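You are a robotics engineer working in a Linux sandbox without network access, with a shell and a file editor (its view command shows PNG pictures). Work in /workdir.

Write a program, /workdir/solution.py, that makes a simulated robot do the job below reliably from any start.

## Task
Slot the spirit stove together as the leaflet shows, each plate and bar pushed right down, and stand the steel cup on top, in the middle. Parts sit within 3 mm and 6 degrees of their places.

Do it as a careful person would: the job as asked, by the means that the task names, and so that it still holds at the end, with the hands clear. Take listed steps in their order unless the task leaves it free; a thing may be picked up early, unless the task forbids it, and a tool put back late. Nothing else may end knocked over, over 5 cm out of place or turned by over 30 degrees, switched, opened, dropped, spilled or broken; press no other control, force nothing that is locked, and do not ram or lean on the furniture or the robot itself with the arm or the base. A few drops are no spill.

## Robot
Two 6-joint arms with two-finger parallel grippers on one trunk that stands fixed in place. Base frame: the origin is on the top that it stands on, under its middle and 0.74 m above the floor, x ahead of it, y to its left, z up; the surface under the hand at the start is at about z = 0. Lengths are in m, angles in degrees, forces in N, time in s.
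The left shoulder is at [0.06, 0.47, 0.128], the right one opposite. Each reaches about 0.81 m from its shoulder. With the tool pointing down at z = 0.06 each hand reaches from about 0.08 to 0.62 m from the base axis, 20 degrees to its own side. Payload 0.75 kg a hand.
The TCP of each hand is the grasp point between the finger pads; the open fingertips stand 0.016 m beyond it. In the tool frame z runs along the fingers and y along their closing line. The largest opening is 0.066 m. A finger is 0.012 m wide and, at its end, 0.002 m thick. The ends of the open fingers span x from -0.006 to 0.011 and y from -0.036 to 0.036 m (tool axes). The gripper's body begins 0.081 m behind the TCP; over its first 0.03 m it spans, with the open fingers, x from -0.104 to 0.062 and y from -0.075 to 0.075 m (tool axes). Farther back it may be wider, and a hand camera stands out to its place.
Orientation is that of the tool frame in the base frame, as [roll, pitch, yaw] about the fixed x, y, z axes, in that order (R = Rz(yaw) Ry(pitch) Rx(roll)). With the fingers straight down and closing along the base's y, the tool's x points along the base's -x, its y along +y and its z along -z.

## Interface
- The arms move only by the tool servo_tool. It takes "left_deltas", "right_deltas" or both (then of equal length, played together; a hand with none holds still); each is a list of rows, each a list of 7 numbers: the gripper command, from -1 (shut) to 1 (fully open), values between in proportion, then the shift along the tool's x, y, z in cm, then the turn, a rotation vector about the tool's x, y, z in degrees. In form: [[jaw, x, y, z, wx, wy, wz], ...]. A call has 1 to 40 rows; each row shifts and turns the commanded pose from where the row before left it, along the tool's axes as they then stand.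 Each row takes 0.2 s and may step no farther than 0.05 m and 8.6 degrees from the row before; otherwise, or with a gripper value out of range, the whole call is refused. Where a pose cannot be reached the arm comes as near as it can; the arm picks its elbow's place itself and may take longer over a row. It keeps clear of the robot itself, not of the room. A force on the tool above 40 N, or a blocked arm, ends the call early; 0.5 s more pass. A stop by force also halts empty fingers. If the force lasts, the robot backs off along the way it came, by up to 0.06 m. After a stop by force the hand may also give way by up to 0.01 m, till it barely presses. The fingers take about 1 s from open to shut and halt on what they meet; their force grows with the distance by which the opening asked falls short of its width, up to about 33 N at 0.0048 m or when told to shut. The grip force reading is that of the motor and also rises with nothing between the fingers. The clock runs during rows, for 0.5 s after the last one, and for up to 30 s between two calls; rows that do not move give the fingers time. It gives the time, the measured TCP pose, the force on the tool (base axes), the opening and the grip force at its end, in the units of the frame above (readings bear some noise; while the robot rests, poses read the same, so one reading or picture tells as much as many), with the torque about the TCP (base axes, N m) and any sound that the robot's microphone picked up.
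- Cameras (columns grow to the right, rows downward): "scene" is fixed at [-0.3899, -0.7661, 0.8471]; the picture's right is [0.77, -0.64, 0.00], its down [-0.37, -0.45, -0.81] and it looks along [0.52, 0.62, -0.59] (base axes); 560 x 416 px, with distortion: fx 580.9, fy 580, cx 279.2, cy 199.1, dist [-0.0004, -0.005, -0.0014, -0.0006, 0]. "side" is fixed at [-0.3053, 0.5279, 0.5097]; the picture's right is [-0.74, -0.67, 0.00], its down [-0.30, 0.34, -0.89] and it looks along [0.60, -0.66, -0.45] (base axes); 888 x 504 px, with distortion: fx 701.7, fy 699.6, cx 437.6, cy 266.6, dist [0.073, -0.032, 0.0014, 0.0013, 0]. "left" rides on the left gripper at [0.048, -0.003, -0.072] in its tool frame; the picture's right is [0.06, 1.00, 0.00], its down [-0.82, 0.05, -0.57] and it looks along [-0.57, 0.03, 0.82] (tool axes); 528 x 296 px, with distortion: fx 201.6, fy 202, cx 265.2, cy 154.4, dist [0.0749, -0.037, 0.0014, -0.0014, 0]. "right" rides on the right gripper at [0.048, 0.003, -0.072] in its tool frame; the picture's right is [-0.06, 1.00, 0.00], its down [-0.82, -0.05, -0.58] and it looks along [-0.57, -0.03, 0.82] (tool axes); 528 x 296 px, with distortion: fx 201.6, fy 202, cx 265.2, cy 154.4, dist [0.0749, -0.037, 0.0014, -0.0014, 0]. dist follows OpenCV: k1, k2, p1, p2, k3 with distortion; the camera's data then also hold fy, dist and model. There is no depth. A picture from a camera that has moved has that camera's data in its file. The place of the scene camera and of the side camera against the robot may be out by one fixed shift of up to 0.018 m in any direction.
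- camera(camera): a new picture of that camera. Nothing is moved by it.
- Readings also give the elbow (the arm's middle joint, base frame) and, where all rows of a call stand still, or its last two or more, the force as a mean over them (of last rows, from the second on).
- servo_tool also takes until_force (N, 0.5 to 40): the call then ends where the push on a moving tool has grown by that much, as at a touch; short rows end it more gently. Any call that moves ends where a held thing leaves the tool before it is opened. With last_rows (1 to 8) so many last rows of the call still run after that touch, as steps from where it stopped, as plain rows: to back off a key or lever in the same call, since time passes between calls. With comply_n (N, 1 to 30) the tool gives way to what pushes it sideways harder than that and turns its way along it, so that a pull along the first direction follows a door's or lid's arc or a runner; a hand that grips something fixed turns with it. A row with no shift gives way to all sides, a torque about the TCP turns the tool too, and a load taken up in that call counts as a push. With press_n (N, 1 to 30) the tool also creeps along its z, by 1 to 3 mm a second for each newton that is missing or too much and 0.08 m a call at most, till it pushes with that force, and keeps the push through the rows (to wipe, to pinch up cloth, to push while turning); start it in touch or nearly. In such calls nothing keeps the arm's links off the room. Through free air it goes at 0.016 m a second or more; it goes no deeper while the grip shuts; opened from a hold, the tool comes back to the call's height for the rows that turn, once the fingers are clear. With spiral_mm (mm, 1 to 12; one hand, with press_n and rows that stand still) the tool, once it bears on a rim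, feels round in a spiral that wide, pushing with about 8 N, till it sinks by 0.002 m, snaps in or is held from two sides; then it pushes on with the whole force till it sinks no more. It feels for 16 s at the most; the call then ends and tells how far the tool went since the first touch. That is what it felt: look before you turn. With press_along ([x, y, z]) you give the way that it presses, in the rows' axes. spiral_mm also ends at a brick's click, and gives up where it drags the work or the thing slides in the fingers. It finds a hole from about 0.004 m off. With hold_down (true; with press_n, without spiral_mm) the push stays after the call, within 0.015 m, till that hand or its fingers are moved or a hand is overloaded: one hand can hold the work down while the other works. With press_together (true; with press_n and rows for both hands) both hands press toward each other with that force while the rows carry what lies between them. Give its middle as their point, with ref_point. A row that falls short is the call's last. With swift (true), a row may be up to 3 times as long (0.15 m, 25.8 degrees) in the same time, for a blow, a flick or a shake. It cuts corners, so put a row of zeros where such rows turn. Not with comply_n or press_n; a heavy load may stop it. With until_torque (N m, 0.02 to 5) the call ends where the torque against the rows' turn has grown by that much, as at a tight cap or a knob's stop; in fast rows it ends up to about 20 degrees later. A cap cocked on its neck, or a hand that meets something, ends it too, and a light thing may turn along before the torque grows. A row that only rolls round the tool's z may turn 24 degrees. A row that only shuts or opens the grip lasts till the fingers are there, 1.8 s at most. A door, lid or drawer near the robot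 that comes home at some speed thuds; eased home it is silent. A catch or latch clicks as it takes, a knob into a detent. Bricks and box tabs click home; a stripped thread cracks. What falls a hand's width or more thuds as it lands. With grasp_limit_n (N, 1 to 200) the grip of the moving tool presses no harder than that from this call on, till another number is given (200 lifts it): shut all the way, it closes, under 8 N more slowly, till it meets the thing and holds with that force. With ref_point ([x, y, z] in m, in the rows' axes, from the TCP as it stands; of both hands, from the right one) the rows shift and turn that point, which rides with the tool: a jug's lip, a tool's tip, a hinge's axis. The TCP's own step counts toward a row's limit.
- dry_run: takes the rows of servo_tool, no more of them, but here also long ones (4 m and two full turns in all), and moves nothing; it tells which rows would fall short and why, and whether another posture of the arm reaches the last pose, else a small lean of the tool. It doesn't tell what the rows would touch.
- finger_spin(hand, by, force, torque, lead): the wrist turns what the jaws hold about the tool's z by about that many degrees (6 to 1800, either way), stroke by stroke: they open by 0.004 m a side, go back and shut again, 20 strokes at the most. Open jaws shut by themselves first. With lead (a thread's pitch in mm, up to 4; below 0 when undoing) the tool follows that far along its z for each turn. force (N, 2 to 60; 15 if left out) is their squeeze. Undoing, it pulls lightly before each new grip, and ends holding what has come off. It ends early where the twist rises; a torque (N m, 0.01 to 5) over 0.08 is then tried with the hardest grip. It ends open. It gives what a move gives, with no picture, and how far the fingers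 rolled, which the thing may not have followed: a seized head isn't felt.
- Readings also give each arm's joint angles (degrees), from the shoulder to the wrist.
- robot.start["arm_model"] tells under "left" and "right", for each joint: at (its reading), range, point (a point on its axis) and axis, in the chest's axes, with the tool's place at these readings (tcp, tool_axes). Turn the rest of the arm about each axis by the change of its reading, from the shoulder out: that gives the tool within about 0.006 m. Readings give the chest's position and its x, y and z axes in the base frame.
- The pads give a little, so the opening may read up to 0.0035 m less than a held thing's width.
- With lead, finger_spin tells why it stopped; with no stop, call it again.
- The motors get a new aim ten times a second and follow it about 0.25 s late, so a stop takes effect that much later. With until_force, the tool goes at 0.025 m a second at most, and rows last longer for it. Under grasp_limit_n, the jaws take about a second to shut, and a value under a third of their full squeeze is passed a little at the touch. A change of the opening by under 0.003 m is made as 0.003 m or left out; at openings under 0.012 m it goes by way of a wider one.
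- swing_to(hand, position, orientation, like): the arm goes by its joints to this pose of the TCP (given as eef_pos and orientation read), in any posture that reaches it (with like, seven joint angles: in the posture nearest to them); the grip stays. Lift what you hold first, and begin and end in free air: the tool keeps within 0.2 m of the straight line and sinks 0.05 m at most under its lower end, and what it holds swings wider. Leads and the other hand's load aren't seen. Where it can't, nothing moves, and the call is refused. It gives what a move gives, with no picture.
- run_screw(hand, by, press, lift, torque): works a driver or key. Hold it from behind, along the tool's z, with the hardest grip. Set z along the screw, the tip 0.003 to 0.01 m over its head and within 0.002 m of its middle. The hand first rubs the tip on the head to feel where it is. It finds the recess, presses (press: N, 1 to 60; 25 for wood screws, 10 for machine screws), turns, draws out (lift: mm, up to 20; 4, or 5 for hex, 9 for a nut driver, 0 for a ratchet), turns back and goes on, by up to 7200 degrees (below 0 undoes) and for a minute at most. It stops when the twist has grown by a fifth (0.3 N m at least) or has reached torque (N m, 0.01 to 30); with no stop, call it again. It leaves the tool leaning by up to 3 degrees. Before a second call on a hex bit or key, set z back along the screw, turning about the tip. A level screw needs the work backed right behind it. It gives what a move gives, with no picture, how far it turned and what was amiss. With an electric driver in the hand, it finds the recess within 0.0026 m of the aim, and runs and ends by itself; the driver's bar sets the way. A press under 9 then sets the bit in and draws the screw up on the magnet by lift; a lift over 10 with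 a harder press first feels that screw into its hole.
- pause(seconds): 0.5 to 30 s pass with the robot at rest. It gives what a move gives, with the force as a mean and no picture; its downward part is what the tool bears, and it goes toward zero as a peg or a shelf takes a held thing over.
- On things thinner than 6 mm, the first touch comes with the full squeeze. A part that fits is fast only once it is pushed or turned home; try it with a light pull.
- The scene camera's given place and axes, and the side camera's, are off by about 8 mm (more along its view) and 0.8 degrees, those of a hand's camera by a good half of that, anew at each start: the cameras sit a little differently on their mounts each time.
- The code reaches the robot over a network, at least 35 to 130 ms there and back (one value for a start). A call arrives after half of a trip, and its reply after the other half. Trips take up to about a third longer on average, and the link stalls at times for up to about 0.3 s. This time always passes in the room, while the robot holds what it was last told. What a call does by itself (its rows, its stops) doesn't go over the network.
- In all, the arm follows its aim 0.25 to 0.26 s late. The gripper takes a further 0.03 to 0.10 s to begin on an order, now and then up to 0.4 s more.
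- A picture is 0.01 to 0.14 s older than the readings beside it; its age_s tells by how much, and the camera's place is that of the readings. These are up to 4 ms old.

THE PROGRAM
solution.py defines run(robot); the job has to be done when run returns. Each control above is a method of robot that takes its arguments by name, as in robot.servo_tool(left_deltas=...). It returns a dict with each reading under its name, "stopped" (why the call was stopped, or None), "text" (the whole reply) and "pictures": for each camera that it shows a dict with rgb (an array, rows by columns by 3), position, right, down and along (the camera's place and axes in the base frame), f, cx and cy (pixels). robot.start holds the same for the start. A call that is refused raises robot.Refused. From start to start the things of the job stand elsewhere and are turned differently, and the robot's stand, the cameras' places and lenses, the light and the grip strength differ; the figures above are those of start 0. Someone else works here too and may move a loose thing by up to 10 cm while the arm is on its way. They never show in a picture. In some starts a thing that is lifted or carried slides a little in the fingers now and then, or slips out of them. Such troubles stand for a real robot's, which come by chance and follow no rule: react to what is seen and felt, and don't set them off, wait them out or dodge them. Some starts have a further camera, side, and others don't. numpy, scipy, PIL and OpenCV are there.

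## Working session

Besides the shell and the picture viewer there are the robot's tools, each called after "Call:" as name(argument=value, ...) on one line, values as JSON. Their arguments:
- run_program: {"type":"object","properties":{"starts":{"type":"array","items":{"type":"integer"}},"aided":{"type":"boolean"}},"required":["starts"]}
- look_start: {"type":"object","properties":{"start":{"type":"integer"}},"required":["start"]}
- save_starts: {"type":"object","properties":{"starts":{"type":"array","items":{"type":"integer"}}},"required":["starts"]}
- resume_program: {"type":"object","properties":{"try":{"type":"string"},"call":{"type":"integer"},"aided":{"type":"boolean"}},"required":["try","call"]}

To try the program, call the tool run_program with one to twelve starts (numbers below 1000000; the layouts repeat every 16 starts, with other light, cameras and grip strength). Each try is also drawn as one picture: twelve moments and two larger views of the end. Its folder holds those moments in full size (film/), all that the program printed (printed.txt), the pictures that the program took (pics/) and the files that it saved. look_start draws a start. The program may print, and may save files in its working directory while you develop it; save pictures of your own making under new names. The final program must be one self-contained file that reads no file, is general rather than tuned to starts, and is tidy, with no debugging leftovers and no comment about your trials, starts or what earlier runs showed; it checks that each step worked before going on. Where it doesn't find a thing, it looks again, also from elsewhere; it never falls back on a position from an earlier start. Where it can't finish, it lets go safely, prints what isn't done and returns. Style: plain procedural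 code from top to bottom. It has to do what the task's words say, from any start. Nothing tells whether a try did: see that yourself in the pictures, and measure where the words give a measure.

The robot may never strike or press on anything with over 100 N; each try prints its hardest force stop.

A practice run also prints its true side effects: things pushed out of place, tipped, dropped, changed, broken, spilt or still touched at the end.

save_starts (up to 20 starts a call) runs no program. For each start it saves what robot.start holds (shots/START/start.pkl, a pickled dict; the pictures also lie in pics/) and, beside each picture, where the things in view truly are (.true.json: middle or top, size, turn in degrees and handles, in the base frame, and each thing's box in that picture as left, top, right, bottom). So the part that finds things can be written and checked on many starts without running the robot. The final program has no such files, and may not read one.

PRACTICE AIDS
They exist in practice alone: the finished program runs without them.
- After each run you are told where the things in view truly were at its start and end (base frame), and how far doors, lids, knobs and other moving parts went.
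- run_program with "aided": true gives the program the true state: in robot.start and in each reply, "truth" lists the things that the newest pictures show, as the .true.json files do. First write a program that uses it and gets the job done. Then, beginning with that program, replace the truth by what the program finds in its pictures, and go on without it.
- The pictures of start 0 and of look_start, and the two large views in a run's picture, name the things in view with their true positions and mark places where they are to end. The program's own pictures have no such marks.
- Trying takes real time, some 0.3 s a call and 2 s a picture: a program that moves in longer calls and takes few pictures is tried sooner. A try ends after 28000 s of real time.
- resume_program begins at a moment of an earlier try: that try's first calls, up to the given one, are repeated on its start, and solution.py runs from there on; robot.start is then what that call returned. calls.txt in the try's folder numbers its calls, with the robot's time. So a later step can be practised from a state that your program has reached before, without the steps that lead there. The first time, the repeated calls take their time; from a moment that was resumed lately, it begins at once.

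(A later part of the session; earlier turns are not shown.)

```bash
cd /workdir; cat src/d_*.py src/e_*.py
```

```text
# ---------------------------------------------------------------- keeping clear

def hand_balls(opening):
    """Balls (x, y, z, radius) that fill a gripper, in the tool frame; the fingers' come first."""
    balls = [(x, s * (opening / 2 + y), z, r) for s in (-1, 1)
             for x, y, z, r in ((4, 1, 11, 5), (3, 4, 0, 9), (2, 9, -18, 15), (0, 15, -42, 22), (0, 15, -66, 25))]
    balls += [(x, y, -102, 25) for x in (-82, -40, 0, 40) for y in (-53, -18, 18, 53)]
    balls += [(x, y, -135, 32) for x in (-76, -25, 25) for y in (-30, 30)]
    return np.array(balls + [(48, 0, -78, 16), (0, 0, -170, 42), (0, 0, -205, 42)], float)


def arm_balls(hand, q, opening, load=None):
    """Balls that fill the gripper, its load (name and pose in the gripper) and the arm's links."""
    frames = arm_frames(hand, q + ARMS[hand]['error'][:6])
    balls = hand_balls(opening)
    if load:
        x, y, z = THINGS[load[0]]['shape']['size']
        points = moved(load[1], grid(np.linspace(-x, x, 7), (-y, y), (0, z / 2, z)))
        balls = np.r_[balls, np.c_[points, np.zeros(len(points))]]
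    balls[:, :3] = moved(frames[5], balls[:, :3])
    links = np.r_[np.linspace(frames[3, :3, 3], frames[2, :3, 3], 7), np.linspace(frames[2, :3, 3], frames[1, :3, 3], 5)]
    return np.r_[balls, np.c_[links, np.full(len(links), 42)]]


def load_of(hand):
    return next(((name, THINGS[name]['pose']) for name in carried_by(hand + ' gripper')), None)


def surroundings(ignore=()):
    """Boxes to keep clear of: the things, the table, the robot's post, and the room behind and beside the job."""
    boxes = [(pose(z=-100), (2000, 2000, 100)), (pose(x=-12), (52, 52, 110)), (pose(x=15, pitch=-17 * DEG), (25, 25, 600))]
    places = []
    for name, thing in THINGS.items():
        if thing['shape'] and known(name) and not holder_of(name):
            T, (x, y, z) = where(name), thing['shape']['size']
            places.append(T[:2, 3])
            if name not in ignore:
                boxes.append((T @ pose(z=z / 2), (x, y, z / 2)))
    if known('cup') and THINGS['cup']['on'] is None and 'cup' not in ignore:
        boxes.append((pose(*where('cup')[:2, 3], 40, handle_direction()) @ pose(x=46), (14, 4, 25)))
    if places:
        STATE['extent'] = np.maximum(STATE['extent'], np.max([(x, y, -y) for x, y in places], axis=0))
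    far, left, right = STATE['extent']
    boxes.append((pose(far + 25, pitch=20 * DEG) @ pose(x=100), (100, 2000, 290)))
    boxes += [(pose(400, y), (200, 150, 170)) for y in (left + 280, -right - 280)]
    return np.array([inv(T) for T, _ in boxes]), np.array([half for _, half in boxes], float)


def gap_to_boxes(balls, boxes):
    back, half = boxes
    local = balls[:, :3] @ back[:, :3, :3].transpose(0, 2, 1) + back[:, None, :3, 3]
    return (norm(np.maximum(np.abs(local) - half[:, None], 0), axis=2) - balls[:, 3]).min()


def gap_between(balls, others):
    return (norm(balls[:, None, :3] - others[:, :3], axis=2) - balls[:, 3:] - others[:, 3]).min()


def present_balls(hand):
    return arm_balls(hand, STATE['joints'][hand], ARMS[hand]['width'], load_of(hand))


def in_range(q):
    return bool(np.all(q > LEAST) and np.all(q < MOST))


# ---------------------------------------------------------------- moving

PLAY = np.array([0.06, 0.75, 0.36, 0.15, 0.2, 0.13]) * DEG
SLIGHT = np.array([0.25, 0.25, 4]) * DEG
PARKED = {hand: np.array([s * -10, -32, 108, 0, 95, 0]) * DEG for hand, s in (('left', 1), ('right', -1))}


class Setback(Exception):
    """A step did not work out and has to be planned anew."""


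def holds(hand, name):
    thickness = {'burner': 56, 'flame ring': 51, 'cup': 4}.get(name, 3)
    return max(thickness - 4, 0.6) < ARMS[hand]['width'] < thickness + 2.5


def play_rows(hand, rows, **options):
    """Sends rows to one hand. It is a setback if a plain move ends early or a held thing is gone."""
    robot, arm = STATE['robot'], ARMS[hand]
    for i in range(0, len(rows), 40):
        part = [[arm['opening'] / 33 - 1] + [float(v) for v in row] for row in rows[i:i + 40]]
        try:
            reply = note(robot.servo_tool(**{hand + '_deltas': part}, **options))
        except robot.Refused as refusal:
            raise Setback(f'a move of the {hand} arm was refused ({refusal})')
        if reply['stopped']:
            arm.update(way=np.zeros(6), lag=np.zeros(3))
        for holder in HANDS:
            if load_of(holder) and ARMS[holder]['opening'] == 0 and not holds(holder, load_of(holder)[0]):
                raise Setback(f'the {load_of(holder)[0]} has slipped from the {holder} hand')
        if reply['stopped'] and not options:
            raise Setback(f"the {hand} arm {reply['stopped']}")


def follow(hand, path):
    """Leads the arm from where it is through these joint readings. A joint that turns round
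    first gets the extra that its friction swallows."""
    arm, q = ARMS[hand], STATE['joints'][hand]
    T = arm_frames(hand, q + PLAY * arm['way'])[-1]
    turned_at, rows = q, []
    for q in path:
        decided = np.abs(q - turned_at) > 0.6 * PLAY
        arm['way'] = np.where(decided, np.sign(q - turned_at), arm['way'])
        turned_at = np.where(decided, q, turned_at)
        step = twist_of(inv(T) @ arm_frames(hand, q + PLAY * arm['way'])[-1])
        count = int(max(norm(step[:3]) / (8.3 * DEG), norm(step[3:]) / 45)) + 1
        for k in range(count):
            shift = displaced(step * k / count)[:3, :3].T @ step[3:]
            rows.append(np.r_[shift / 10, step[:3] / DEG] / count)
        T = T @ displaced(step)
    arm['lag'] = np.zeros(3)
    play_rows(hand, rows)


def steer(hand, goal, pace=12):
    """Moves the gripper straight to a true pose, by so many mm a row."""
    start = where(hand + ' gripper')
    step = twist_of(inv(start) @ goal)
    count = int(norm(step[3:]) / pace) + 1
    path = [readings_for(hand, start @ displaced(step * (k + 1) / count)) for k in range(count)]
    if not all(np.all(q > LEAST - 6 * DEG) and np.all(q < MOST + 4 * DEG) for q in path):
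        raise Setback(f'the {hand} arm does not reach')
    follow(hand, path)


def nudge(hand, point, shift, turn=(0, 0, 0), pace=6):
    """Shifts a point of the gripper, with no more than a slight turn, which the joints follow far more finely.
    What is left over sideways still comes with the next moves, and is noted as lag."""
    arm, q, start = ARMS[hand], STATE['joints'][hand], where(hand + ' gripper')
    turn = np.clip(turn, -SLIGHT, SLIGHT)
    goal = displaced(np.r_[turn, moved(start, point) + shift]) @ pose(*-moved(start, point)) @ start
    aim = readings_for(hand, goal)
    step = np.array([turn / DEG, (arm_frames(hand, aim) - arm_frames(hand, q))[-1, :3, 3] / 10])
    step = step @ arm_frames(hand, q + PLAY * arm['way'])[-1, :3, :3]
    count = int(norm(step[1]) * 10 / pace) + 1
    arm['way'] = np.clip(arm['way'] + (aim - q) / PLAY, -1, 1)
    play_rows(hand, [step[::-1].ravel() / count] * count)
    arm['lag'] = (arm['lag'] + moved(goal - where(hand + ' gripper'), point)) * (0.4, 0.4, 0)


def bring(hand, goal, point, slant):
    """Takes a point of the gripper to where it is in the goal pose, finely unless it is tilted by more than slant degrees."""
    start = where(hand + ' gripper')
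    turn = twist_of(goal @ inv(start))[:3]
    if norm(turn[:2]) > slant * DEG or abs(turn[2]) > 4 * DEG:
        steer(hand, goal, 8)
    else:
        nudge(hand, point, moved(goal - start, point) - ARMS[hand]['lag'], turn * (0.5, 0.5, 1))


def lift(hand, height):
    """Draws the gripper straight up, gently at first."""
    start = where(hand + ' gripper')
    for step in [step for step in (5, 15, 45) if step < height - 15] + [height]:
        steer(hand, raised(start, step), 9)


def set_jaws(hand, opening):
    ARMS[hand]['opening'] = opening
    play_rows(hand, [np.zeros(6)])


def lifted_posture(hand, q, angle):
    """The posture with the upper arm swung back by an angle and the tool turned as before."""
    T = arm_frames(hand, q)[-1]
    wrist = arm_frames(hand, q - np.eye(6)[1] * angle)[3, :3, 3]
    T[:3, 3] = wrist + T[:3, 2] * ARMS[hand]['lengths'][2]
    return np.clip(arm_joints(hand, T), LEAST, MOST)


def detours(hand, start, goal):
    """Lists of stops between two postures: the plain ways first, then ways picked at random."""
    for first, last, *via in ((0, 0), (0, 8), (8, 8), (0, 16), (16, 16), (26, 26), (16, 16, PARKED[hand])):
        yield [start, lifted_posture(hand, start, first * DEG), *via, lifted_posture(hand, goal, last * DEG), goal]
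    for _ in range(25):
        first, last = (raised(arm_frames(hand, q)[-1], DICE.uniform(0, 90)) for q in (start, goal))
        via = pose(*DICE.normal((0, 0, 70), 80)) @ arm_frames(hand, (start + goal) / 2)[-1]
        stops = np.array([arm_joints(hand, T) for T in (first, via, last)])
        if in_range(stops):
            yield [start, *stops, goal]


def smooth_path(hand, stops):
    """Postures a row apart through the stops, slow at both ends."""
    fine = np.concatenate([np.linspace(a, b, 30) for a, b in zip(stops, stops[1:])])
    tools = np.array([arm_frames(hand, q)[-1] for q in fine])
    shifts = norm(np.diff(tools[:, :3, 3], axis=0), axis=1)
    turns = norm(np.diff(tools[:, :3, :3], axis=0), axis=(1, 2)) / np.sqrt(2)
    rows = np.r_[0, np.cumsum(np.maximum(shifts / 36, turns / (7.8 * DEG)) + 1e-6)]
    count = int(rows[-1]) + 3
    ease = np.cumsum(np.minimum(np.minimum(np.arange(count) + 1, count - np.arange(count)), 3))
    return np.array([np.interp(ease / ease[-1] * rows[-1], rows, joint) for joint in fine.T]).T


def route(hand, goal, margin=22):
    """A way through the air to these joint readings that keeps a margin, or None if there is none."""
    start = STATE['joints'][hand]
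    boxes, other = surroundings(), present_balls(OTHER[hand])
    opening, load = max(ARMS[hand]['opening'], ARMS[hand]['width']), load_of(hand)

    def gap(q):
        balls = arm_balls(hand, q, opening, load)
        return min(gap_to_boxes(balls, boxes), gap_between(balls, other) - 10)

    ends = [(gap(q), arm_frames(hand, q)[-1, :3, 3]) for q in (start, goal)]

    def is_clear(q):
        at = arm_frames(hand, q)[-1, :3, 3]
        return gap(q) >= min(margin, *(there + margin / 110 * norm(at - point) - 3 for there, point in ends))

    paths = (smooth_path(hand, stops) for stops in detours(hand, start, goal))
    return next((path for path in paths if all(map(is_clear, path))), None)


def travel(hand, goal):
    """Goes through the air to these joint readings; the other arm makes room if it must."""
    path = route(hand, goal)
    if path is None or gap_between(arm_balls(hand, goal, 66, load_of(hand)), present_balls(OTHER[hand])) < 15:
        away = route(OTHER[hand], PARKED[OTHER[hand]])
        if away is not None:
            follow(OTHER[hand], away)
        path = route(hand, goal)
    if path is None:
        path = route(hand, goal, 10)
    if path is None:
        raise Setback(f'no free way for the {hand} arm')
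    follow(hand, path)


def park(hand):
    if np.abs(STATE['joints'][hand] - PARKED[hand]).max() > 5 * DEG:
        travel(hand, PARKED[hand])


def look(hand):
    """Lets the arms come to rest and takes a picture with this hand's camera."""
    robot = STATE['robot']
    note(robot.pause(seconds=0.5))
    shot = make_shot(hand, robot.camera(camera=hand)['pictures'][hand])
    age_belief(shot['joints'])
    return shot


def camera_pose(hand, target, azimuth, steepness, distance):
    """The gripper pose that puts the target in the free part of its camera's picture."""
    ray = pose(yaw=azimuth, pitch=steepness)[:3, 0]
    T = pose(*(target - distance * ray), azimuth, steepness + 110 * DEG)
    return T @ pose(*-THINGS[hand + ' camera']['pose'][:3, 3])


def strain(q):
    """The cost of a posture: a straight arm and joints near their ends position badly."""
    _, _, elbow, forearm, wrist, roll = np.abs(q) / DEG
    return (max(50 - elbow, 0) / 12 + max(36 - elbow, 0) / 3 + max(30 - wrist, 0) / 12 + max(wrist - 108, 0) / 10
            + max(forearm - 50, 0) / 50 + max(roll - 145, 0) / 15 + roll / 400)


def length_in_view(hand, q, name):
    """How many pixels of a thing's edges the hand's camera would see from a posture."""
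    shot = dict(ARMS[hand]['lens'], joints={**STATE['joints'], hand: q}, widths={h: ARMS[h]['width'] for h in HANDS})
    solids = solids_in(shot)
    return edge_samples(shot, *solids[name], solids.values(), 8)[3].sum()


def go_and_watch(hands, name, steepness=35, distance=190, below=0):
    """Brings one of these hands to where its camera sees a thing well, and so far below it too:
    aslant to a plate, and from another side than the last times. Gives the hand."""
    thing, boxes, views, free = THINGS[name], surroundings(), [], []
    T, target = where(name), middle_of(name) - (0, 0, below)
    for hand in hands:
        for azimuth, steep, far in grid(np.arange(0, 360, 12) * DEG, (25, 35, 45, 55, 70), (190, 230, 280, 340)):
            q = readings_for(hand, camera_pose(hand, target, azimuth, steep * DEG, far))
            if in_range(q):
                slant = 0 if name in LOOSE or T[2, 2] < 0.8 else np.arcsin(abs(np.sin(azimuth - yaw_of(T)))) / DEG - 42
                views.append((abs(far - distance) / 90 + abs(steep - steepness) / 25 + (slant / 28) ** 2 + strain(q)
                              + norm(q - STATE['joints'][hand]) / 4
                              + sum(3 * (np.cos(azimuth - side) > 0.88) for side in thing['sides'][-2:]), hand, azimuth, far, q))
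    for cost, hand, azimuth, far, q in sorted(views, key=lambda view: view[0]):
        balls = arm_balls(hand, q, 66)
        if len(free) < 60 and gap_to_boxes(balls, boxes) > 25 and gap_between(balls, present_balls(OTHER[hand])) > 45:
            free.append((cost - 2 * np.log(length_in_view(hand, q, name) * far + 1), hand, azimuth, q))
    for _, hand, azimuth, q in sorted(free, key=lambda view: view[0])[:20]:
        ARMS[hand]['opening'] = 66
        path = route(hand, q)
        if path is not None:
            thing['sides'].append(azimuth)
            follow(hand, path)
            return hand
    raise Setback(f'no place to look at the {name} from')


# ---------------------------------------------------------------- planning grips

PINCH = np.array([4, 0, 15.5])
ENTRY = {'burner': 7, 'flame ring': 8, 'first side plate': 16, 'second side plate': 16, 'vent plate': 76,
         'door plate': 76, 'long bar': 14, 'short bar': 26, 'cup': 0}
RESTS_ON = {'flame ring': ('burner',)}


def is_round(name):
    return THINGS[name]['shape']['turns'] > 2


def opening_for(name):
    return 66 if name in ('burner', 'flame ring') else 26


def alike(name, T):
    """All poses in which the thing looks as it does in T."""
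    turns = THINGS[name]['shape']['turns']
    return [T @ pose(yaw=2 * np.pi * k / turns) for k in range(turns)]


def grips(name):
    """(cost, gripper pose in the thing's frame) for the ways to hold it."""
    half, _, height = THINGS[name]['shape']['size']
    if name == 'cup':
        spots = [(0, y, 50) for y in (-31.2, 31.2)]
    elif is_round(name):
        spots = [(0, 0, 16 if name == 'burner' else 5)]
    elif height > 30:
        spots = [(s * x, 0, 57) for x in (0, 20, 35, 52) if x < half - 20 for s in (-1, 1)[:1 + (x > 0)]]
    else:
        spots = [(s * x, 0, 13.5) for x in (19, 30, 40) for s in (-1, 1)]
    tilts = (0, 15, 28, 40) if is_round(name) else (0, -12, 12, -22, 22, -32, 32)
    return [(abs(x) / 50 + (tilt / 25) ** 2,
             pose(x, y, z + abs(tilt) / 15, pitch=(180 - tilt) * DEG) @ pose(*-PINCH)) for x, y, z in spots for tilt in tilts]


def effort(hand, name, T, rise, boxes):
    """The cost of having the gripper at T and that much above it; infinite if it cannot be.
    After repeated setbacks chance is mixed in, so that other ways get tried."""
    low, high = (arm_joints(hand, at) - ARMS[hand]['error'][:6] for at in (T, raised(T, rise)))
    if not (in_range(low) and in_range(high)) or np.abs(high - low).max() > 60 * DEG:
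        return np.inf
    if gap_to_boxes(arm_balls(hand, low, opening_for(name)), boxes) < 1:
        return np.inf
    return max(strain(low), strain(high)) + max(STATE['setbacks'] - 1, 0) * DICE.random()


def best_pose(hand, name, poses, grip, rise, boxes):
    """(cost, pose) for the one of a thing's like poses that suits the grip best."""
    return min(((effort(hand, name, T @ grip, rise, boxes), T) for T in poses), key=lambda entry: entry[0])


def pick_up_poses(name, grip):
    poses = alike(name, where(name))
    if name == 'cup':
        handle = pose(yaw=handle_direction())[:3, 0]
        poses = [T for T in poses if (T[:3, :3] @ moved(grip, PINCH)) @ handle < 18]
    return poses


def room_for_two(giving, taking):
    """Whether two grippers in these poses keep apart."""
    a, b = hand_balls(10), hand_balls(26)
    a[:, :3], b[:, :3] = moved(giving, a[:, :3]), moved(taking, b[:, :3])
    return gap_between(a, b) > 14


def rise_for(name, base):
    """How far a thing has to be above its place on a base to be well clear of it."""
    return ENTRY[name] + 35 if base == 'pan' else 50


def plan(name, seat):
    """The cheapest way to bring a thing to its seat: who takes it, how, and who sets it down."""
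    boxes, holder = surroundings((name,) + RESTS_ON.get(name, ())), holder_of(name)
    takes, sets, ways = [], [], []
    choices = [(hand, cost, grip) for hand in HANDS if hand != holder for cost, grip in grips(name)]
    if holder:
        choices.append((holder, 0, inv(THINGS[name]['pose'])))
        takes.append((0, holder, choices[-1][2], None))
    for hand, cost, grip in choices:
        sets.append((cost / 2 + best_pose(hand, name, alike(name, seat), grip, rise_for(name, 'pan'), boxes)[0], hand, grip))
        if not holder:
            take, start = best_pose(hand, name, pick_up_poses(name, grip), grip, rise_for(name, THINGS[name]['on']), boxes)
            takes.append((cost / 2 + take, hand, grip, start))
    for take, taker, grip, start in takes:
        for put, setter, next_grip in sets:
            if take + put < np.inf and (taker != setter or next_grip is grip):
                ways.append(dict(cost=take + put + 4 * (taker != setter), taker=taker, grip=grip, start=start, setter=setter,
                                 next_grip=next_grip if is_round(name) else pose(yaw=np.pi) @ next_grip))
    for way in sorted(ways, key=lambda way: way['cost']):
        if way['taker'] == way['setter'] or is_round(name) or room_for_two(way['grip'], way['next_grip']):
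            return way
    return dict(cost=np.inf)


def meeting_place(giver, name, next_grip):
    """Joint readings for the giver at which the other hand can take the plate from it."""
    taker, held, boxes, options = OTHER[giver], THINGS[name]['pose'], surroundings(), []
    for x, y, z in grid((200, 250, 300, 350), (-80, 0, 80), (170, 220)):
        for yaw in np.arange(0, 360, 15) * DEG:
            T = pose(x, y, z - THINGS[name]['shape']['size'][2], yaw)
            give, leave = (readings_for(giver, T @ inv(held) @ pose(z=-back)) for back in (0, 55))
            take, wait = (readings_for(taker, T @ next_grip @ pose(z=-back)) for back in (0, 70))
            postures = np.array([give, take, leave, wait])
            if in_range(postures) and np.abs(postures[:2] - postures[2:]).max() < 60 * DEG:
                options.append((sum(map(strain, postures)) + norm(give - STATE['joints'][giver]) / 5, give, take))
    for _, give, take in sorted(options, key=lambda option: option[0]):
        a, b = arm_balls(giver, give, 10, (name, held)), arm_balls(taker, take, 26)
        if min(gap_to_boxes(a, boxes), gap_to_boxes(b, boxes)) > 25 and gap_between(arm_balls(giver, give, 10), b) > 8:
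            return give
    raise Setback(f'the hands find no place to pass the {name}')


def free_spot(hand, name):
    """A clear place on the table for the held thing, as near to both arms as can be."""
    boxes, spots = surroundings(), []
    for x, y, _ in grid(range(140, 440, 20), range(-300, 401, 20), 0):
        if gap_to_boxes(np.array([[x, y, 0, THINGS[name]['shape']['size'][0]]]), (boxes[0][1:], boxes[1][1:])) > 30:
            spots.append((max(norm(arm['shoulder'][:2] - (x, y)) for arm in ARMS.values()), pose(x, y)))
    for _, spot in sorted(spots, key=lambda entry: entry[0]):
        if best_pose(hand, name, alike(name, spot), inv(THINGS[name]['pose']), 50, boxes)[0] < np.inf:
            return spot
    raise Setback(f'no room to put the {name} down')
```

```bash
cd /workdir; cat src/f_*.py
```

```text
# ---------------------------------------------------------------- looking round

GRIPPED = spread(np.array([0.4, 1, 0.3]), np.array([1, 0.3, 1]))
SLID = spread(np.array([0.3, 4, 0.2]), np.array([2.5, 0.15, 2.5]))
SEATED = spread(0.8, 0.7)
STANDING = spread(0.2, np.array([1.5, 1.5, 0.3]))


def free_hands():
    return [hand for hand in HANDS if not load_of(hand)]


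def overview(sideways):
    """Photographs the table from above with the hands that are free."""
    shots = []
    for hand in free_hands():
        park(OTHER[hand])
        ARMS[hand]['opening'] = 66
        for x, tilt in ((160, -6), (215, -3), (275, 0), (340, 6)):
            y = sideways if hand == 'left' else 80 - sideways
            q = readings_for(hand, pose(x, y, 300, pitch=(180 - tilt) * DEG))
            if in_range(q):
                travel(hand, q)
                shots.append(look(hand))
    return shots


def find(names, shots):
    """Looks for these things in the pictures, and takes more from other places while any is not found."""
    for sideways in (330, 130, 230, None):
        names = [name for name in names if not detect(shots, name)]
        if not names:
            return
        if sideways:
            shots += overview(sideways)
    raise Setback('cannot find the ' + ', '.join(names))


def check_place(shot, name):
    """Measures a thing that stands on the table. It is a setback if it is not there any more."""
    if not measure(shot, name, PUSHED):
        detect([shot], name)
        STATE['missing'].append(name)
        raise Setback(f'the {name} is not where it was')


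def settle(shots, cov, mounts):
    """Goes over the pictures afresh, from the first uncertainty, so that early guesses leave no trace."""
    fits = []
    for shot in shots:
        age_belief(shot['joints'])
        fits.append([best_fit(shot, name, spread(0.5, 3)) for name in LOOSE])
    for _ in range(2):
        errors = np.concatenate([ARMS[hand]['error'] for hand in HANDS])
        STATE['cov'] = cov.copy()
        for hand in HANDS:
            THINGS[hand + ' camera']['pose'] = mounts[hand]
        for name in LOOSE:
            assign(name, None, pose(*where(name)[:2, 3], yaw=yaw_of(where(name))), ON_TABLE)
        for shot, some in zip(shots, fits):
            age_belief(shot['joints'])
            for fit in some:
                if fit['share'] > ENOUGH:
                    absorb(fit, min(fit['share'] / 0.65, 1) ** 4 / (1 + (fit['surprise'] / 25) ** 2))
        shift_belief(-STATE['cov'][:, :24] @ np.linalg.pinv(cov[:24, :24]) @ errors)


def first_look(shots):
    """Takes the first pictures, and finds the fingers in them."""
    shots[:] = overview(230)
    for hand in HANDS:
        own = [shot for shot in shots if shot['hand'] == hand]
        ARMS[hand]['lens'] = own[0]
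        if not find_fingers(own):
            raise Setback(f'the {hand} camera does not show the fingers')
    return True


def survey(shots, cov, mounts):
    """Finds the things, and learns the arms' errors from pictures of them from several sides."""
    find(LOOSE, shots)
    for hand, views in (('right', (('pan', 55), ('pan', 35), ('second rack', 60), ('cup', 70))),
                        ('left', (('pan', 55), ('pan', 35), ('first rack', 60)))):
        park(OTHER[hand])
        for name, steepness in views:
            shots.append(look(go_and_watch([hand], name, steepness)))
            if not measure(shots[-1], name, PUSHED * 2):
                detect(shots[-1:], name)
    for _ in range(2):
        settle(shots, cov, mounts)
    STATE['handle'] = sum(map(handle_votes, shots))
    return True


# ---------------------------------------------------------------- taking and passing

def in_jaws(name, cov):
    """The covariance of a held thing's pose for that much play at the fingertips. Round things sit less surely."""
    carry = adjoint(inv(THINGS[name]['pose']) @ pose(*PINCH))
    return carry @ cov @ carry.T + is_round(name) * spread(1.5, 1)


def close_in(hand, goal, way_in, distances):
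    """Brings the open gripper to a pose along a direction, stopping at these distances to correct."""
    pushes = []
    for distance, slant in zip((*distances, 0, 0, 0, 0), (0.6, 1.2, 1.8, 3, 3, 3, 3)):
        bring(hand, pose(*-way_in * distance) @ goal, PINCH, slant)
        pushes.append(ARMS[hand]['push'])
        if pushes[-1] > max(pushes[0], 5) + 14:
            raise Setback(f'the {hand} fingers met something')
        miss = moved(goal - where(hand + ' gripper'), PINCH)
        if distance == 0 and miss @ way_in < 2 and norm(miss) < 4.5:
            return
    raise Setback(f'the {hand} fingers did not get to their place')


def grasp(hand, name):
    """Shuts the jaws on a thing, which they bring into their middle plane. If they catch the rack's rails, it grips higher."""
    set_jaws(hand, 0)
    if 9 < ARMS[hand]['width'] < 16 and THINGS[name]['on'] in LOOSE:
        set_jaws(hand, opening_for(name))
        steer(hand, raised(where(hand + ' gripper'), 4))
        set_jaws(hand, 0)
    if not holds(hand, name):
        width = ARMS[hand]['width']
        set_jaws(hand, opening_for(name))
        raise Setback(f'the jaws shut to {width:.0f} mm on the {name}')
    held = inv(where(hand + ' gripper')) @ where(name)
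    if not is_round(name):
        held = pose(*PINCH) @ displaced(np.r_[np.cross(held[:3, 1], (0, held[1, 1], 0)), 0, 0, 0]) @ pose(*-PINCH) @ held
    if name != 'cup':
        held = pose(y=-moved(held, moved(inv(held), PINCH) * (1, 0, 1))[1]) @ held
    assign(name, hand + ' gripper', held, 0)
    loosen(name, in_jaws(name, GRIPPED))


def take(name, way):
    """Lifts a thing from the table, its rack or the pan."""
    hand, grip, base = way['taker'], way['grip'], THINGS[name]['on']
    turn = pose(yaw=yaw_of(inv(where(name)) @ way['start']))
    THINGS[name]['pose'] = THINGS[name]['pose'] @ (turn if is_round(name) else np.round(turn))
    planned, handle = where(name), handle_direction()
    above = THINGS[name]['shape']['size'][2] - moved(grip, PINCH)[2]
    ARMS[hand]['opening'] = 66
    travel(hand, readings_for(hand, raised(planned @ grip, 50) @ pose(z=-25)))
    for height in (above + 22, None):
        shot = look(hand)
        check_place(shot, base or name)
        if name == 'cup' and not base:
            STATE['handle'] += handle_votes(shot)
        if norm((where(name) - planned)[:3, 3]) > 20 or np.cos(handle_direction() - handle) < 0.9:
            raise Setback(f'the {name} has been moved')
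        if height:
            ARMS[hand]['opening'] = opening_for(name)
            steer(hand, raised(where(name) @ grip, height))
    close_in(hand, where(name) @ grip, np.array([0, 0, -1]), (above + 12, above + 4, above / 2))
    THINGS[name]['taken at'] = middle_of(name)
    grasp(hand, name)
    if base:
        loosen(base, PUSHED)
    lift(hand, rise_for(name, base))


def pass_over(name, way):
    """The other hand takes the plate in mid-air."""
    giver, taker, grip = way['taker'], way['setter'], way['next_grip']
    travel(giver, meeting_place(giver, name, grip))
    loosen(name, in_jaws(name, SLID))
    for steepness in (25, 45):
        if not measure(look(go_and_watch([taker], name, steepness)), name, in_jaws(name, SLID)):
            raise Setback(f'the {name} is not seen in the {giver} hand')
    ARMS[taker]['opening'] = opening_for(name)
    goal = where(name) @ grip
    travel(taker, readings_for(taker, goal @ pose(z=-70)))
    close_in(taker, goal, goal[:3, 2], (45, 28, 12))
    grasp(taker, name)
    set_jaws(giver, opening_for(name))
    start = where(giver + ' gripper')
    for back in (10, 25, 55):
        steer(giver, start @ pose(z=-back))


# ---------------------------------------------------------------- setting down

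def gripper_for(name, T):
    return T @ inv(THINGS[name]['pose'])


def offset(name, goal):
    """How far the thing's corners are from a pose at the most, sideways and upward."""
    x, y, z = THINGS[name]['shape']['size'] * ((0.7, 0.7, 1) if is_round(name) else 1)
    miss = moved(where(name) - goal, grid((-x, x), (-y, y), (0, z)))
    return norm(miss[:, :2], axis=1).max(), miss[:, 2].max()


def watch(hand, name, base, slack):
    """Measures a thing and what it goes onto in one picture. False if the thing is not seen."""
    shot = look(hand)
    if base:
        check_place(shot, base)
    return measure(shot, name, slack)


def watch_closely(hand, name, base, slack):
    """Watches with the other hand and with the hand's own camera, which has only round things well in view
    and from which the cup hides the stove."""
    seen = watch(OTHER[hand], name, base, slack)
    shot = look(hand)
    if base and name != 'cup':
        measure(shot, base, PUSHED)
    return (is_round(name) and measure(shot, name, slack)) or seen


def lower_until_pressed(hand, name, seat, gain):
    """Lowers the held thing toward its seat, keeping it in line, until it bears firmly, and eases off again."""
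    arm, foot, free, ahead = ARMS[hand], THINGS[name]['pose'][:3, 3], [4], 0
    force, floor = (5, 0.4) if is_round(name) else (12, -4)
    while ahead < 30:
        miss, push = (where(name) - seat)[:3, 3], arm['push'] - np.median(free[-3:])
        if push > force or miss[2] < floor:
            break
        step = 8 if ENTRY[name] > 70 and ahead < 2 and 16 < miss[2] % 38 < 32 else 3
        if is_round(name):
            step = min(miss[2] + 1, 3)
        back = gain * (push < 4)
        nudge(hand, foot, np.r_[(miss + arm['lag'])[:2] * -back, -step], twist_of(seat @ inv(where(name)))[:3] * back / 2, 4)
        gone = miss[2] - (where(name) - seat)[2, 3]
        ahead = ahead + step - gone if gone < 0.4 * step else 0
        if gone > 0.6 * step:
            free.append(np.clip(arm['push'], 2, 12))
    nudge(hand, foot, (0, 0, max(arm['push'] - np.median(free[-3:]), 0) / 2.2))


def push_home(hand, name, base, place):
    """Pushes the held thing right down, and once more if it is not quite there."""
    for gain, tolerance in ((0.75, 2.8), (0, 4.5)):
        lower_until_pressed(hand, name, where(base) @ place, gain)
        watch_closely(hand, name, base, in_jaws(name, SLID))
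        aside, above = offset(name, where(base) @ place)
        if aside > 6 or above > 12:
            break
        if above < tolerance:
            return
    raise Setback(f'the {name} does not go down')


def set_down(hand, name, base, place):
    """Puts the held thing into a place on the base (None: the table), pushes it home and lets go."""
    entry = ENTRY[name] if base == 'pan' else 9 if base else 0
    cost, seat = best_pose(hand, name, alike(name, where(base) @ place), inv(THINGS[name]['pose']),
                           entry + 35, surroundings(RESTS_ON.get(name, ())))
    if cost == np.inf:
        raise Setback(f'the {hand} hand cannot set the {name} down')
    place = THINGS[name]['seat'] = inv(where(base)) @ seat
    travel(hand, readings_for(hand, gripper_for(name, raised(seat, entry + 48))))
    steer(hand, gripper_for(name, raised(seat, entry + 30)))
    loosen(name, in_jaws(name, SLID) / 2)
    go_and_watch([OTHER[hand]], name, below=14 + entry / 2)
    for height, slant in ((20, 0.7), (13, 1.5), (7, 2.5)):
        if not watch_closely(hand, name, base, in_jaws(name, SLID)):
            raise Setback(f'the {name} is not seen over its place')
        if norm((where(base) @ place - seat)[:3, 3]) > 20:
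            raise Setback(f'the {base} has been moved')
        goal = gripper_for(name, raised(where(base) @ place, entry + height))
        bring(hand, goal, THINGS[name]['pose'][:3, 3], slant + is_round(name))
    push_home(hand, name, base, place)
    ARMS[hand]['opening'] = opening_for(name)
    assign(name, base, place, STANDING if name == 'cup' or not base else SEATED)
    set_jaws(hand, opening_for(name))
    lift(hand, 60)
    if name == 'cup' and not base:
        STATE['handle'] = sum(handle_votes(look(camera)) for camera in HANDS)
    if not watch_closely(hand, name, base, SHIFTED):
        STATE['missing'].append(name)
        raise Setback(f'the {name} is not seen in its place')


def in_place(name, tolerance):
    off = twist_of(inv(THINGS[name]['seat']) @ THINGS[name]['pose'])
    return norm(off[3:]) < tolerance and norm(off[:2 if is_round(name) else 3]) < 2 * tolerance * DEG


# ---------------------------------------------------------------- setbacks

def lift_clear(hand):
    """Lifts a hand straight up until it and its load are free of the things."""
    balls, boxes = present_balls(hand), surroundings()
    for height in (0, 25, 50, 75, 100, 50):
        above = balls + (0, 0, height, 0)
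        if gap_to_boxes(above, boxes) > 14 and (load_of(hand) or gap_between(above, present_balls(OTHER[hand])) > 8):
            break
    if height:
        lift(hand, height)


def note_fall(name):
    """Notes that a thing has left the jaws, somewhat before the hand stopped."""
    near = 0.7 * middle_of(name) + 0.3 * THINGS[name]['taken at']
    assign(name, None, pose(*near[:2]), 0)
    THINGS[name]['fallen'] = True
    STATE['missing'].append(name)


def find_fallen(name):
    """Looks for a part that has fallen, from several sides and ever closer, and measures how it lies."""
    near, shots = middle_of(name), []
    for steepness, distance in ((70, 340), (50, 280), (60, 230), (50, 190), (65, 190), (40, 230)):
        hand = go_and_watch(free_hands(), name, steepness, distance)
        shots.append(look(hand))
        for base in ('pan', 'first rack', 'second rack'):
            measure(shots[-1], base, PUSHED)
        if len(shots) > 1 and search(shots, name, near) > 0.5 and len(shots) > 3:
            break
    else:
        assign(name, None, pose(*near[:2]), 0)
        raise Setback(f'the {name} is lost')
    for shot in shots[::-1]:
        measure(shot, name, SHIFTED)


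def look_again(name):
    """Looks for a thing round its last place, from more than one side, and then over the whole table."""
    base = THINGS[name]['on']
    if THINGS[name].get('fallen') or base or name not in LOOSE:
        return find_fallen(name)
    shots = []
    for steepness in (70, 55, 70):
        shots.append(look(go_and_watch(free_hands(), name, steepness, 320)))
        if measure(shots[-1], name, PUSHED) or detect(shots, name):
            return
    find([name], [])


def recover():
    """After a setback: frees the hands, lifts them clear and finds what has gone astray."""
    note(STATE['robot'].pause(seconds=0.5))
    for hand in HANDS:
        if load_of(hand) and not holds(hand, load_of(hand)[0]):
            note_fall(load_of(hand)[0])
    for hand in free_hands():
        if ARMS[hand]['opening'] == 0:
            set_jaws(hand, min(ARMS[hand]['width'] + 23, 66))
    for hand in sorted(HANDS, key=lambda hand: hand not in free_hands()):
        lift_clear(hand)
    while STATE['missing']:
        name = STATE['missing'][-1]
        look_again(name)
        STATE['missing'] = [other for other in STATE['missing'] if other != name]


def keep_trying(tries, step, *details):
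    """Repeats a step until it reports that it is done. Each round starts from what is known then."""
    STATE['setbacks'] = 0
    for _ in range(tries):
        try:
            if STATE['upset']:
                recover()
                STATE['upset'] = False
            if step(*details):
                return True
        except Setback as setback:
            print('Setback:', setback)
            STATE.update(upset=True, setbacks=STATE['setbacks'] + 1)
    return False


def leave_off():
    """Puts down what is still held, a plate in its rack if possible, and takes the hands away."""
    for hand in HANDS:
        if load_of(hand):
            name = load_of(hand)[0]
            set_down(hand, name, *(THINGS[name].pop('home', None) or (None, free_spot(hand, name))))
    for hand in HANDS:
        park(hand)
    return True


# ---------------------------------------------------------------- the job

def advance(name, place):
    """Does the next step toward having a part in its place on the pan. True once it is seen to be there."""
    thing, holder = THINGS[name], holder_of(name)
    thing.setdefault('seat', place)
    if thing['on'] == 'pan':
        tolerance = 1.5 if name == 'cup' else 2.3
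        for steepness in (30, 50):
            if not in_place(name, tolerance - 0.5):
                watch(go_and_watch(HANDS, name, steepness), name, 'pan', SHIFTED)
        if in_place(name, tolerance):
            return True
    way = plan(name, where('pan') @ place)
    if way['cost'] == np.inf:
        raise Setback(f'no arm reaches the {name} and its place')
    if not holder:
        take(name, way)
    elif way['setter'] == holder:
        set_down(holder, name, 'pan', place)
    elif is_round(name):
        set_down(holder, name, None, free_spot(holder, name))
    else:
        pass_over(name, way)
    return False


def share_seats(names, places):
    """Shares the like places on the pan among the parts, as suits the arms."""
    def cost(order):
        return sum(min(plan(name, where('pan') @ place)['cost'], 99) for name, place in zip(names, order))
    return zip(names, min(places, places[::-1], key=cost) if len(places) > 1 else places)


def run(robot):
    steps = [(['burner'], [pose(z=6)]),
             (['flame ring'], [pose(z=36)]),
             (['first side plate', 'second side plate'], [pose(0, y, 6) for y in (-60, 60)]),
             (['vent plate', 'door plate'], [pose(x, 0, 6, 90 * DEG) for x in (-50, 50)]),
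             (['long bar'], [pose(z=68, yaw=90 * DEG)]),
             (['short bar'], [pose(z=68)]),
             (['cup'], [pose(z=94)])]
    undone = [name for names, _ in steps for name in names]
    set_up(robot)
    shots = []
    going = keep_trying(3, first_look, shots)
    mounts = {hand: THINGS[hand + ' camera']['pose'] for hand in HANDS}
    going = going and keep_trying(2, survey, shots, STATE['cov'].copy(), mounts)
    for names, places in steps:
        for name, place in share_seats(names, places) if going else ():
            going = going and keep_trying(14, advance, name, place)
            if going:
                undone.remove(name)
    STATE['missing'] = []
    if not keep_trying(4, leave_off):
        print('The hands could not be freed and taken away.')
    print('Not done: ' + ', '.join(undone) if undone else 'The stove is put together and the cup stands on it.')
```

```bash
cd /workdir; cat dev/hook.py dev/drop.py dev/rp.py dev/lg.sh dev/ed.py; cat /tmp/t.py; ls runs | tail -20
```

```text
# ================================================================ development hook
import pickle as _pk, time as _tm, traceback as _tb, sys as _sys
np.set_printoptions(precision=1, suppress=True, linewidth=200)
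_REC=[];_OUT=[];_CUR={}
def _say(*a):
    s='%3d %6.1f '%(len(_REC),_CUR.get('t',0))+' '.join(str(x) for x in a);_OUT.append(s)
    if _CUR.get('echo'): print(s)
_SEEN=[]
def _truth(ts):
    ts=ts['things'] if isinstance(ts,dict) else ts
    for t in ts:
        key=(t['name'],tuple(t['centre']),t['yaw'] if t['name'] not in('spirit burner','flame ring') else 0,t['tilt'])
        if key in _SEEN: continue
        _SEEN.append(key)
        if t['name']=='stove pan': _CUR['pan']=pose(t['centre'][0]*1000,t['centre'][1]*1000,0,(t['yaw']+90)*DEG)
        c=np.array(t['centre'])*1000
        if len(_REC)>12: _say('      TRUE',t['name'],c,'P',moved(inv(_CUR.get('pan',np.eye(4))),c)[:2],'yaw',t['yaw'],'tilt',t['tilt'],np.array(t['foot_top_z'])*1000)
class _Robot:
    def __init__(s,r): s.r=r;s.start=r.start;s.Refused=getattr(r,'Refused',Exception)
    def __getattr__(s,n):
        def f(**k):
            o=getattr(s.r,n)(**k);_REC.append((n,k,o));_CUR['t']=o.get('time',_CUR.get('t',0))
            if 'truth' in o: _truth(o['truth'])
            if o.get('stopped'): _say('STOPPED',o['stopped'])
            return o
        return f
def _wrap(name,show):
    f=globals()[name]
    def g(*a,**k):
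        if show is None: _say('>',name,*[x for x in a if isinstance(x,(str,float,int))]);return f(*a,**k)
        o=f(*a,**k);s=show(o,*a,**k)
        if s:_say(s)
        return o
    globals()[name]=g
def _tw(t): return np.r_[t[:3]/DEG,t[3:]]
def _sf(o,shot,name,*a):
    if _sys._getframe(2).f_code.co_name in('best_fit','<listcomp>','search'): return
    if _CUR.get('draw'): _CUR['draw'](shot,name,o)
    if not o['length']: return
    if _CUR.get('quiet'): return
    return '    fit %s/%s share %.2f len %d tw %s chi %.0f'%(shot['hand'],name,o['share'],o['length'],_tw(o['twist']),o['surprise'])
_wrap('fit_thing',_sf)
_wrap('best_fit',_sf)
_wrap('detect',lambda o,s,n:'detect %s %s %s'%(n,o,np.r_[where(n)[:2,3],twist_of(where(n))[2]/DEG] if o else ''))
_wrap('plan',lambda o,n,s:'plan %s cost %.1f %s'%(n,o['cost'],' '.join([o.get('taker',''),o.get('setter','')]+['%s/%.0f'%(moved(o[k],PINCH),np.degrees(np.arcsin(o[k][0,2]))) for k in(('grip','next_grip') if o.get('taker')!=o.get('setter') else('grip',)) if k in o])))
def _ss(o,h,goal,*a,**k):
    T=where(h+' gripper');e=twist_of(T@inv(goal))[:3]/DEG
    return '    steer %s z %.1f err %s rot %s Fz %.1f w %.1f'%(h,goal[2,3],T[:3,3]-goal[:3,3],e,ARMS[h]['push'],ARMS[h]['width'])
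_wrap('steer',_ss)
def _sn(o,h,point,shift,*a,**k):
    T=where(h+' gripper');T0=_CUR['T0']
    n=load_of(h) and load_of(h)[0];m=''
    if n and 'seat' in THINGS[n]: m=' miss %s'%_tw(twist_of(inv(where('pan')@THINGS[n]['seat'])@where(n)))
    return '    nudge %s %s got %s rot %s z %.1f Fz %.1f w %.1f'%(h,np.array(shift,float),T[:3,3]-T0[:3,3],twist_of(T@inv(T0))[:3]/DEG,T[2,3],ARMS[h]['push'],ARMS[h]['width'])+m
_nudge=nudge
def nudge(h,*a,**k): _CUR['T0']=where(h+' gripper');return _nudge(h,*a,**k)
_wrap('nudge',_sn)
_wrap('travel',lambda o,h,g:'  travel %s q %s at %s err %s'%(h,g/DEG,where(h+' gripper')[:3,3],arm_frames(h,STATE['joints'][h])[-1,:3,3]-arm_frames(h,g)[-1,:3,3]))
_wrap('set_jaws',lambda o,h,w:'  jaws %s %s -> %.1f'%(h,w,ARMS[h]['width']))
_wrap('offset',lambda o,n,g:'  offset %s %s'%(n,np.array(o)))
_wrap('set_down',lambda o,h,n,*a:'SET %s %s'%(n,_tw(twist_of(inv(THINGS[n]['seat'])@THINGS[n]['pose']))))
for _n in('take','pass_over','set_down','survey','go_and_watch','push_home','recover','look_again','find_fallen','note_fall','lift_clear'):
    if _n in globals(): _wrap(_n,None)
_wrap('settle',lambda o,*a:'settled %s %s'%([ARMS[h]['error']/DEG for h in HANDS],[np.r_[where(n)[:2,3],twist_of(where(n))[2]/DEG] for n in LOOSE]))
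def _desc(n):
    T=where(n);return '%s on %s mid %s tilt %.0f yaw %.0f'%(n,THINGS[n]['on'],middle_of(n),np.degrees(np.arccos(np.clip(T[2,2],-1,1))),yaw_of(T)/DEG)
_wrap('search',lambda o,s,n,near:'search %d share %.2f %s'%(len(s),o,_desc(n)))
_wrap('find_fallen',lambda o,n:'FOUND '+_desc(n))
_Setback=Setback.__init__
def _si(s,m): _say('SETBACK',m);_Setback(s,m[:110])
Setback.__init__=_si
_run=run
def run(robot):
    t0=_tm.process_time()
    try: _run(_Robot(robot))
    except Exception: _say(_tb.format_exc());print(_tb.format_exc()[-400:])
    finally:
        _say('cal',[(h,ARMS[h]['error']/DEG) for h in HANDS],'cpu',_tm.process_time()-t0)
        if not _CUR.get('echo'):
            open('log.txt','w').write('\n'.join(_OUT)+'\n');_pk.dump((robot.start,_REC),open('rec.pkl','wb'))

# ---------------- deliberate drops
_play=play_rows
def play_rows(hand,rows,**o):
    k=_CUR.get('drop')
    if k is None or not load_of(hand) or ARMS[hand]['opening']!=0: return _play(hand,rows,**o)
    if k>=len(rows): _CUR['drop']=k-len(rows);return _play(hand,rows,**o)
    _CUR['drop']=None;wide=min(ARMS[hand]['width']+11,66)/33-1;rows=list(rows[:k+3]);rows+=[np.zeros(6)]*(k+3-len(rows))
    _say('DROP',load_of(hand)[0],'row',k)
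    note(STATE['robot'].servo_tool(**{hand+'_deltas':[[-1 if i<k else wide]+[float(v) for v in r] for i,r in enumerate(rows)]}))
    ARMS[hand].update(way=np.zeros(6),lag=np.zeros(3));_play(hand,[np.zeros(6)])
_PLACE={'burner':pose(z=6),'flame ring':pose(z=6),'first side plate':pose(0,60,6),'second side plate':pose(0,-60,6),'vent plate':pose(50,0,6,90*DEG),'door plate':pose(-50,0,6,90*DEG),'long bar':pose(z=68,yaw=90*DEG),'short bar':pose(z=68),'cup':pose(z=94)}
def _run(robot):
    rng=np.random.default_rng(int(abs(robot.start['left_eef_pos'][0]*1e4+robot.start['pictures']['left']['rgb'].sum())))
    set_up(robot);shots=[];keep_trying(3,first_look,shots)
    keep_trying(2,survey,shots,STATE['cov'].copy(),{h:THINGS[h+' camera']['pose'] for h in HANDS})
    names=[rng.choice(['first side plate','second side plate']),rng.choice(['vent plate','door plate']),rng.choice(['long bar','short bar']),rng.choice(['burner','burner','flame ring','cup'])]
    for name in map(str,rng.permutation(names)):
        _CUR['drop']=int(rng.integers(5,16))
        def step():
            if THINGS[name].get('fallen'): return True
            advance(name,_PLACE[name])
        keep_trying(4,step);STATE.update(missing=[],upset=False)
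        if any(load_of(h) for h in HANDS): break
# helper: replay a run with the CURRENT src up to call N (stops by End); gives G (globals)
import sys,os,pickle,glob,numpy as np,cv2,io,contextlib
sys.path.insert(0,'/workdir/dev')
from mont import mont
class End(BaseException): pass
def load(run,own=True):
    d=sorted(glob.glob('/workdir/runs/%s*'%run))[0]
    start,rec=pickle.load(open(d+'/rec.pkl','rb'))
    G={'__name__':'sol'}
    exec(compile(open(d+'/solution.py' if own else '/workdir/solution.py').read(),'solution.py','exec'),G)
    return G,start,rec
def play(G,start,rec,upto,echo=False):
    class R:
        def __init__(s): s.start=start;s.i=0;s.Refused=KeyError
        def __getattr__(s,n):
            def f(**k):
                if s.i>=len(rec) or s.i>=upto: raise End()
                m,kk,o=rec[s.i];s.i+=1
                if m!=n: sys.stderr.write('DIVERGED %d %s %s\n'%(s.i,m,n));raise End()
                return o
            return f
    G['_CUR'].update(echo=True)
    G['SHOTS']=[];ms=G['make_shot']
    def make_shot(*a):
        s=ms(*a);s['call']=len(G['_REC']);G['SHOTS'].append(s);return s
    G['make_shot']=make_shot
    with contextlib.redirect_stdout(sys.stdout if echo else io.StringIO()):
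        try: G['run'](R())
        except End: pass
    return G
#!/bin/bash
# lg.sh RUNDIR from to [grep -v pattern]
d=$(ls -d /workdir/runs/$1* | head -1)
awk -v a=$2 -v b=$3 '$1>=a && $1<=b' $d/log.txt | sed -E 's/^ *([0-9]+) +[0-9.]+ +/\1 /; s/ +/ /g; s/\[ /[/g; s/ \]/]/g; s/ share//; s/ len//' | grep -Ev "${4:-^$}" | cut -c1-${W:-150}
A='/workdir/src/a_geometry.py';B='/workdir/src/b_belief.py';C='/workdir/src/c_vision.py';D='/workdir/src/d_motion.py';E='/workdir/src/e_plan.py';F='/workdir/src/f_job.py';H='/workdir/dev/hook.py'
def sub(path,a,b):
    s=open(path).read()
    assert s.count(a)==1,(path,a,s.count(a))
    open(path,'w').write(s.replace(a,b))
def between(path,a,b,new):
    s=open(path).read();i=s.index(a);j=s.index(b,i+1) if b else len(s)
    open(path,'w').write(s[:i]+new+s[j:])
import sys,time;sys.path.insert(0,'/workdir/dev')
from rp import *
G={'__name__':'s'};exec(open('/workdir/solution.py').read(),G)
G0,start,rec=load('022_start19');play(G0,start,rec,76)
for k in('ARMS','THINGS','STATE'): G[k].update(G0[k])
shots=G0['SHOTS'][-3:];print([s['call'] for s in shots]);t=time.time()
print(G['search'](shots,'burner',G['middle_of']('burner')),G['_desc']('burner'),time.time()-t)
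021_start14
021_start15
021_start4
021_start7
022_start16
022_start17
022_start18
022_start19
022_start26
022_start27
022_start30
022_start31
023_start100
023_start101
023_start102
023_start103
023_start104
023_start105
023_start106
023_start107
```

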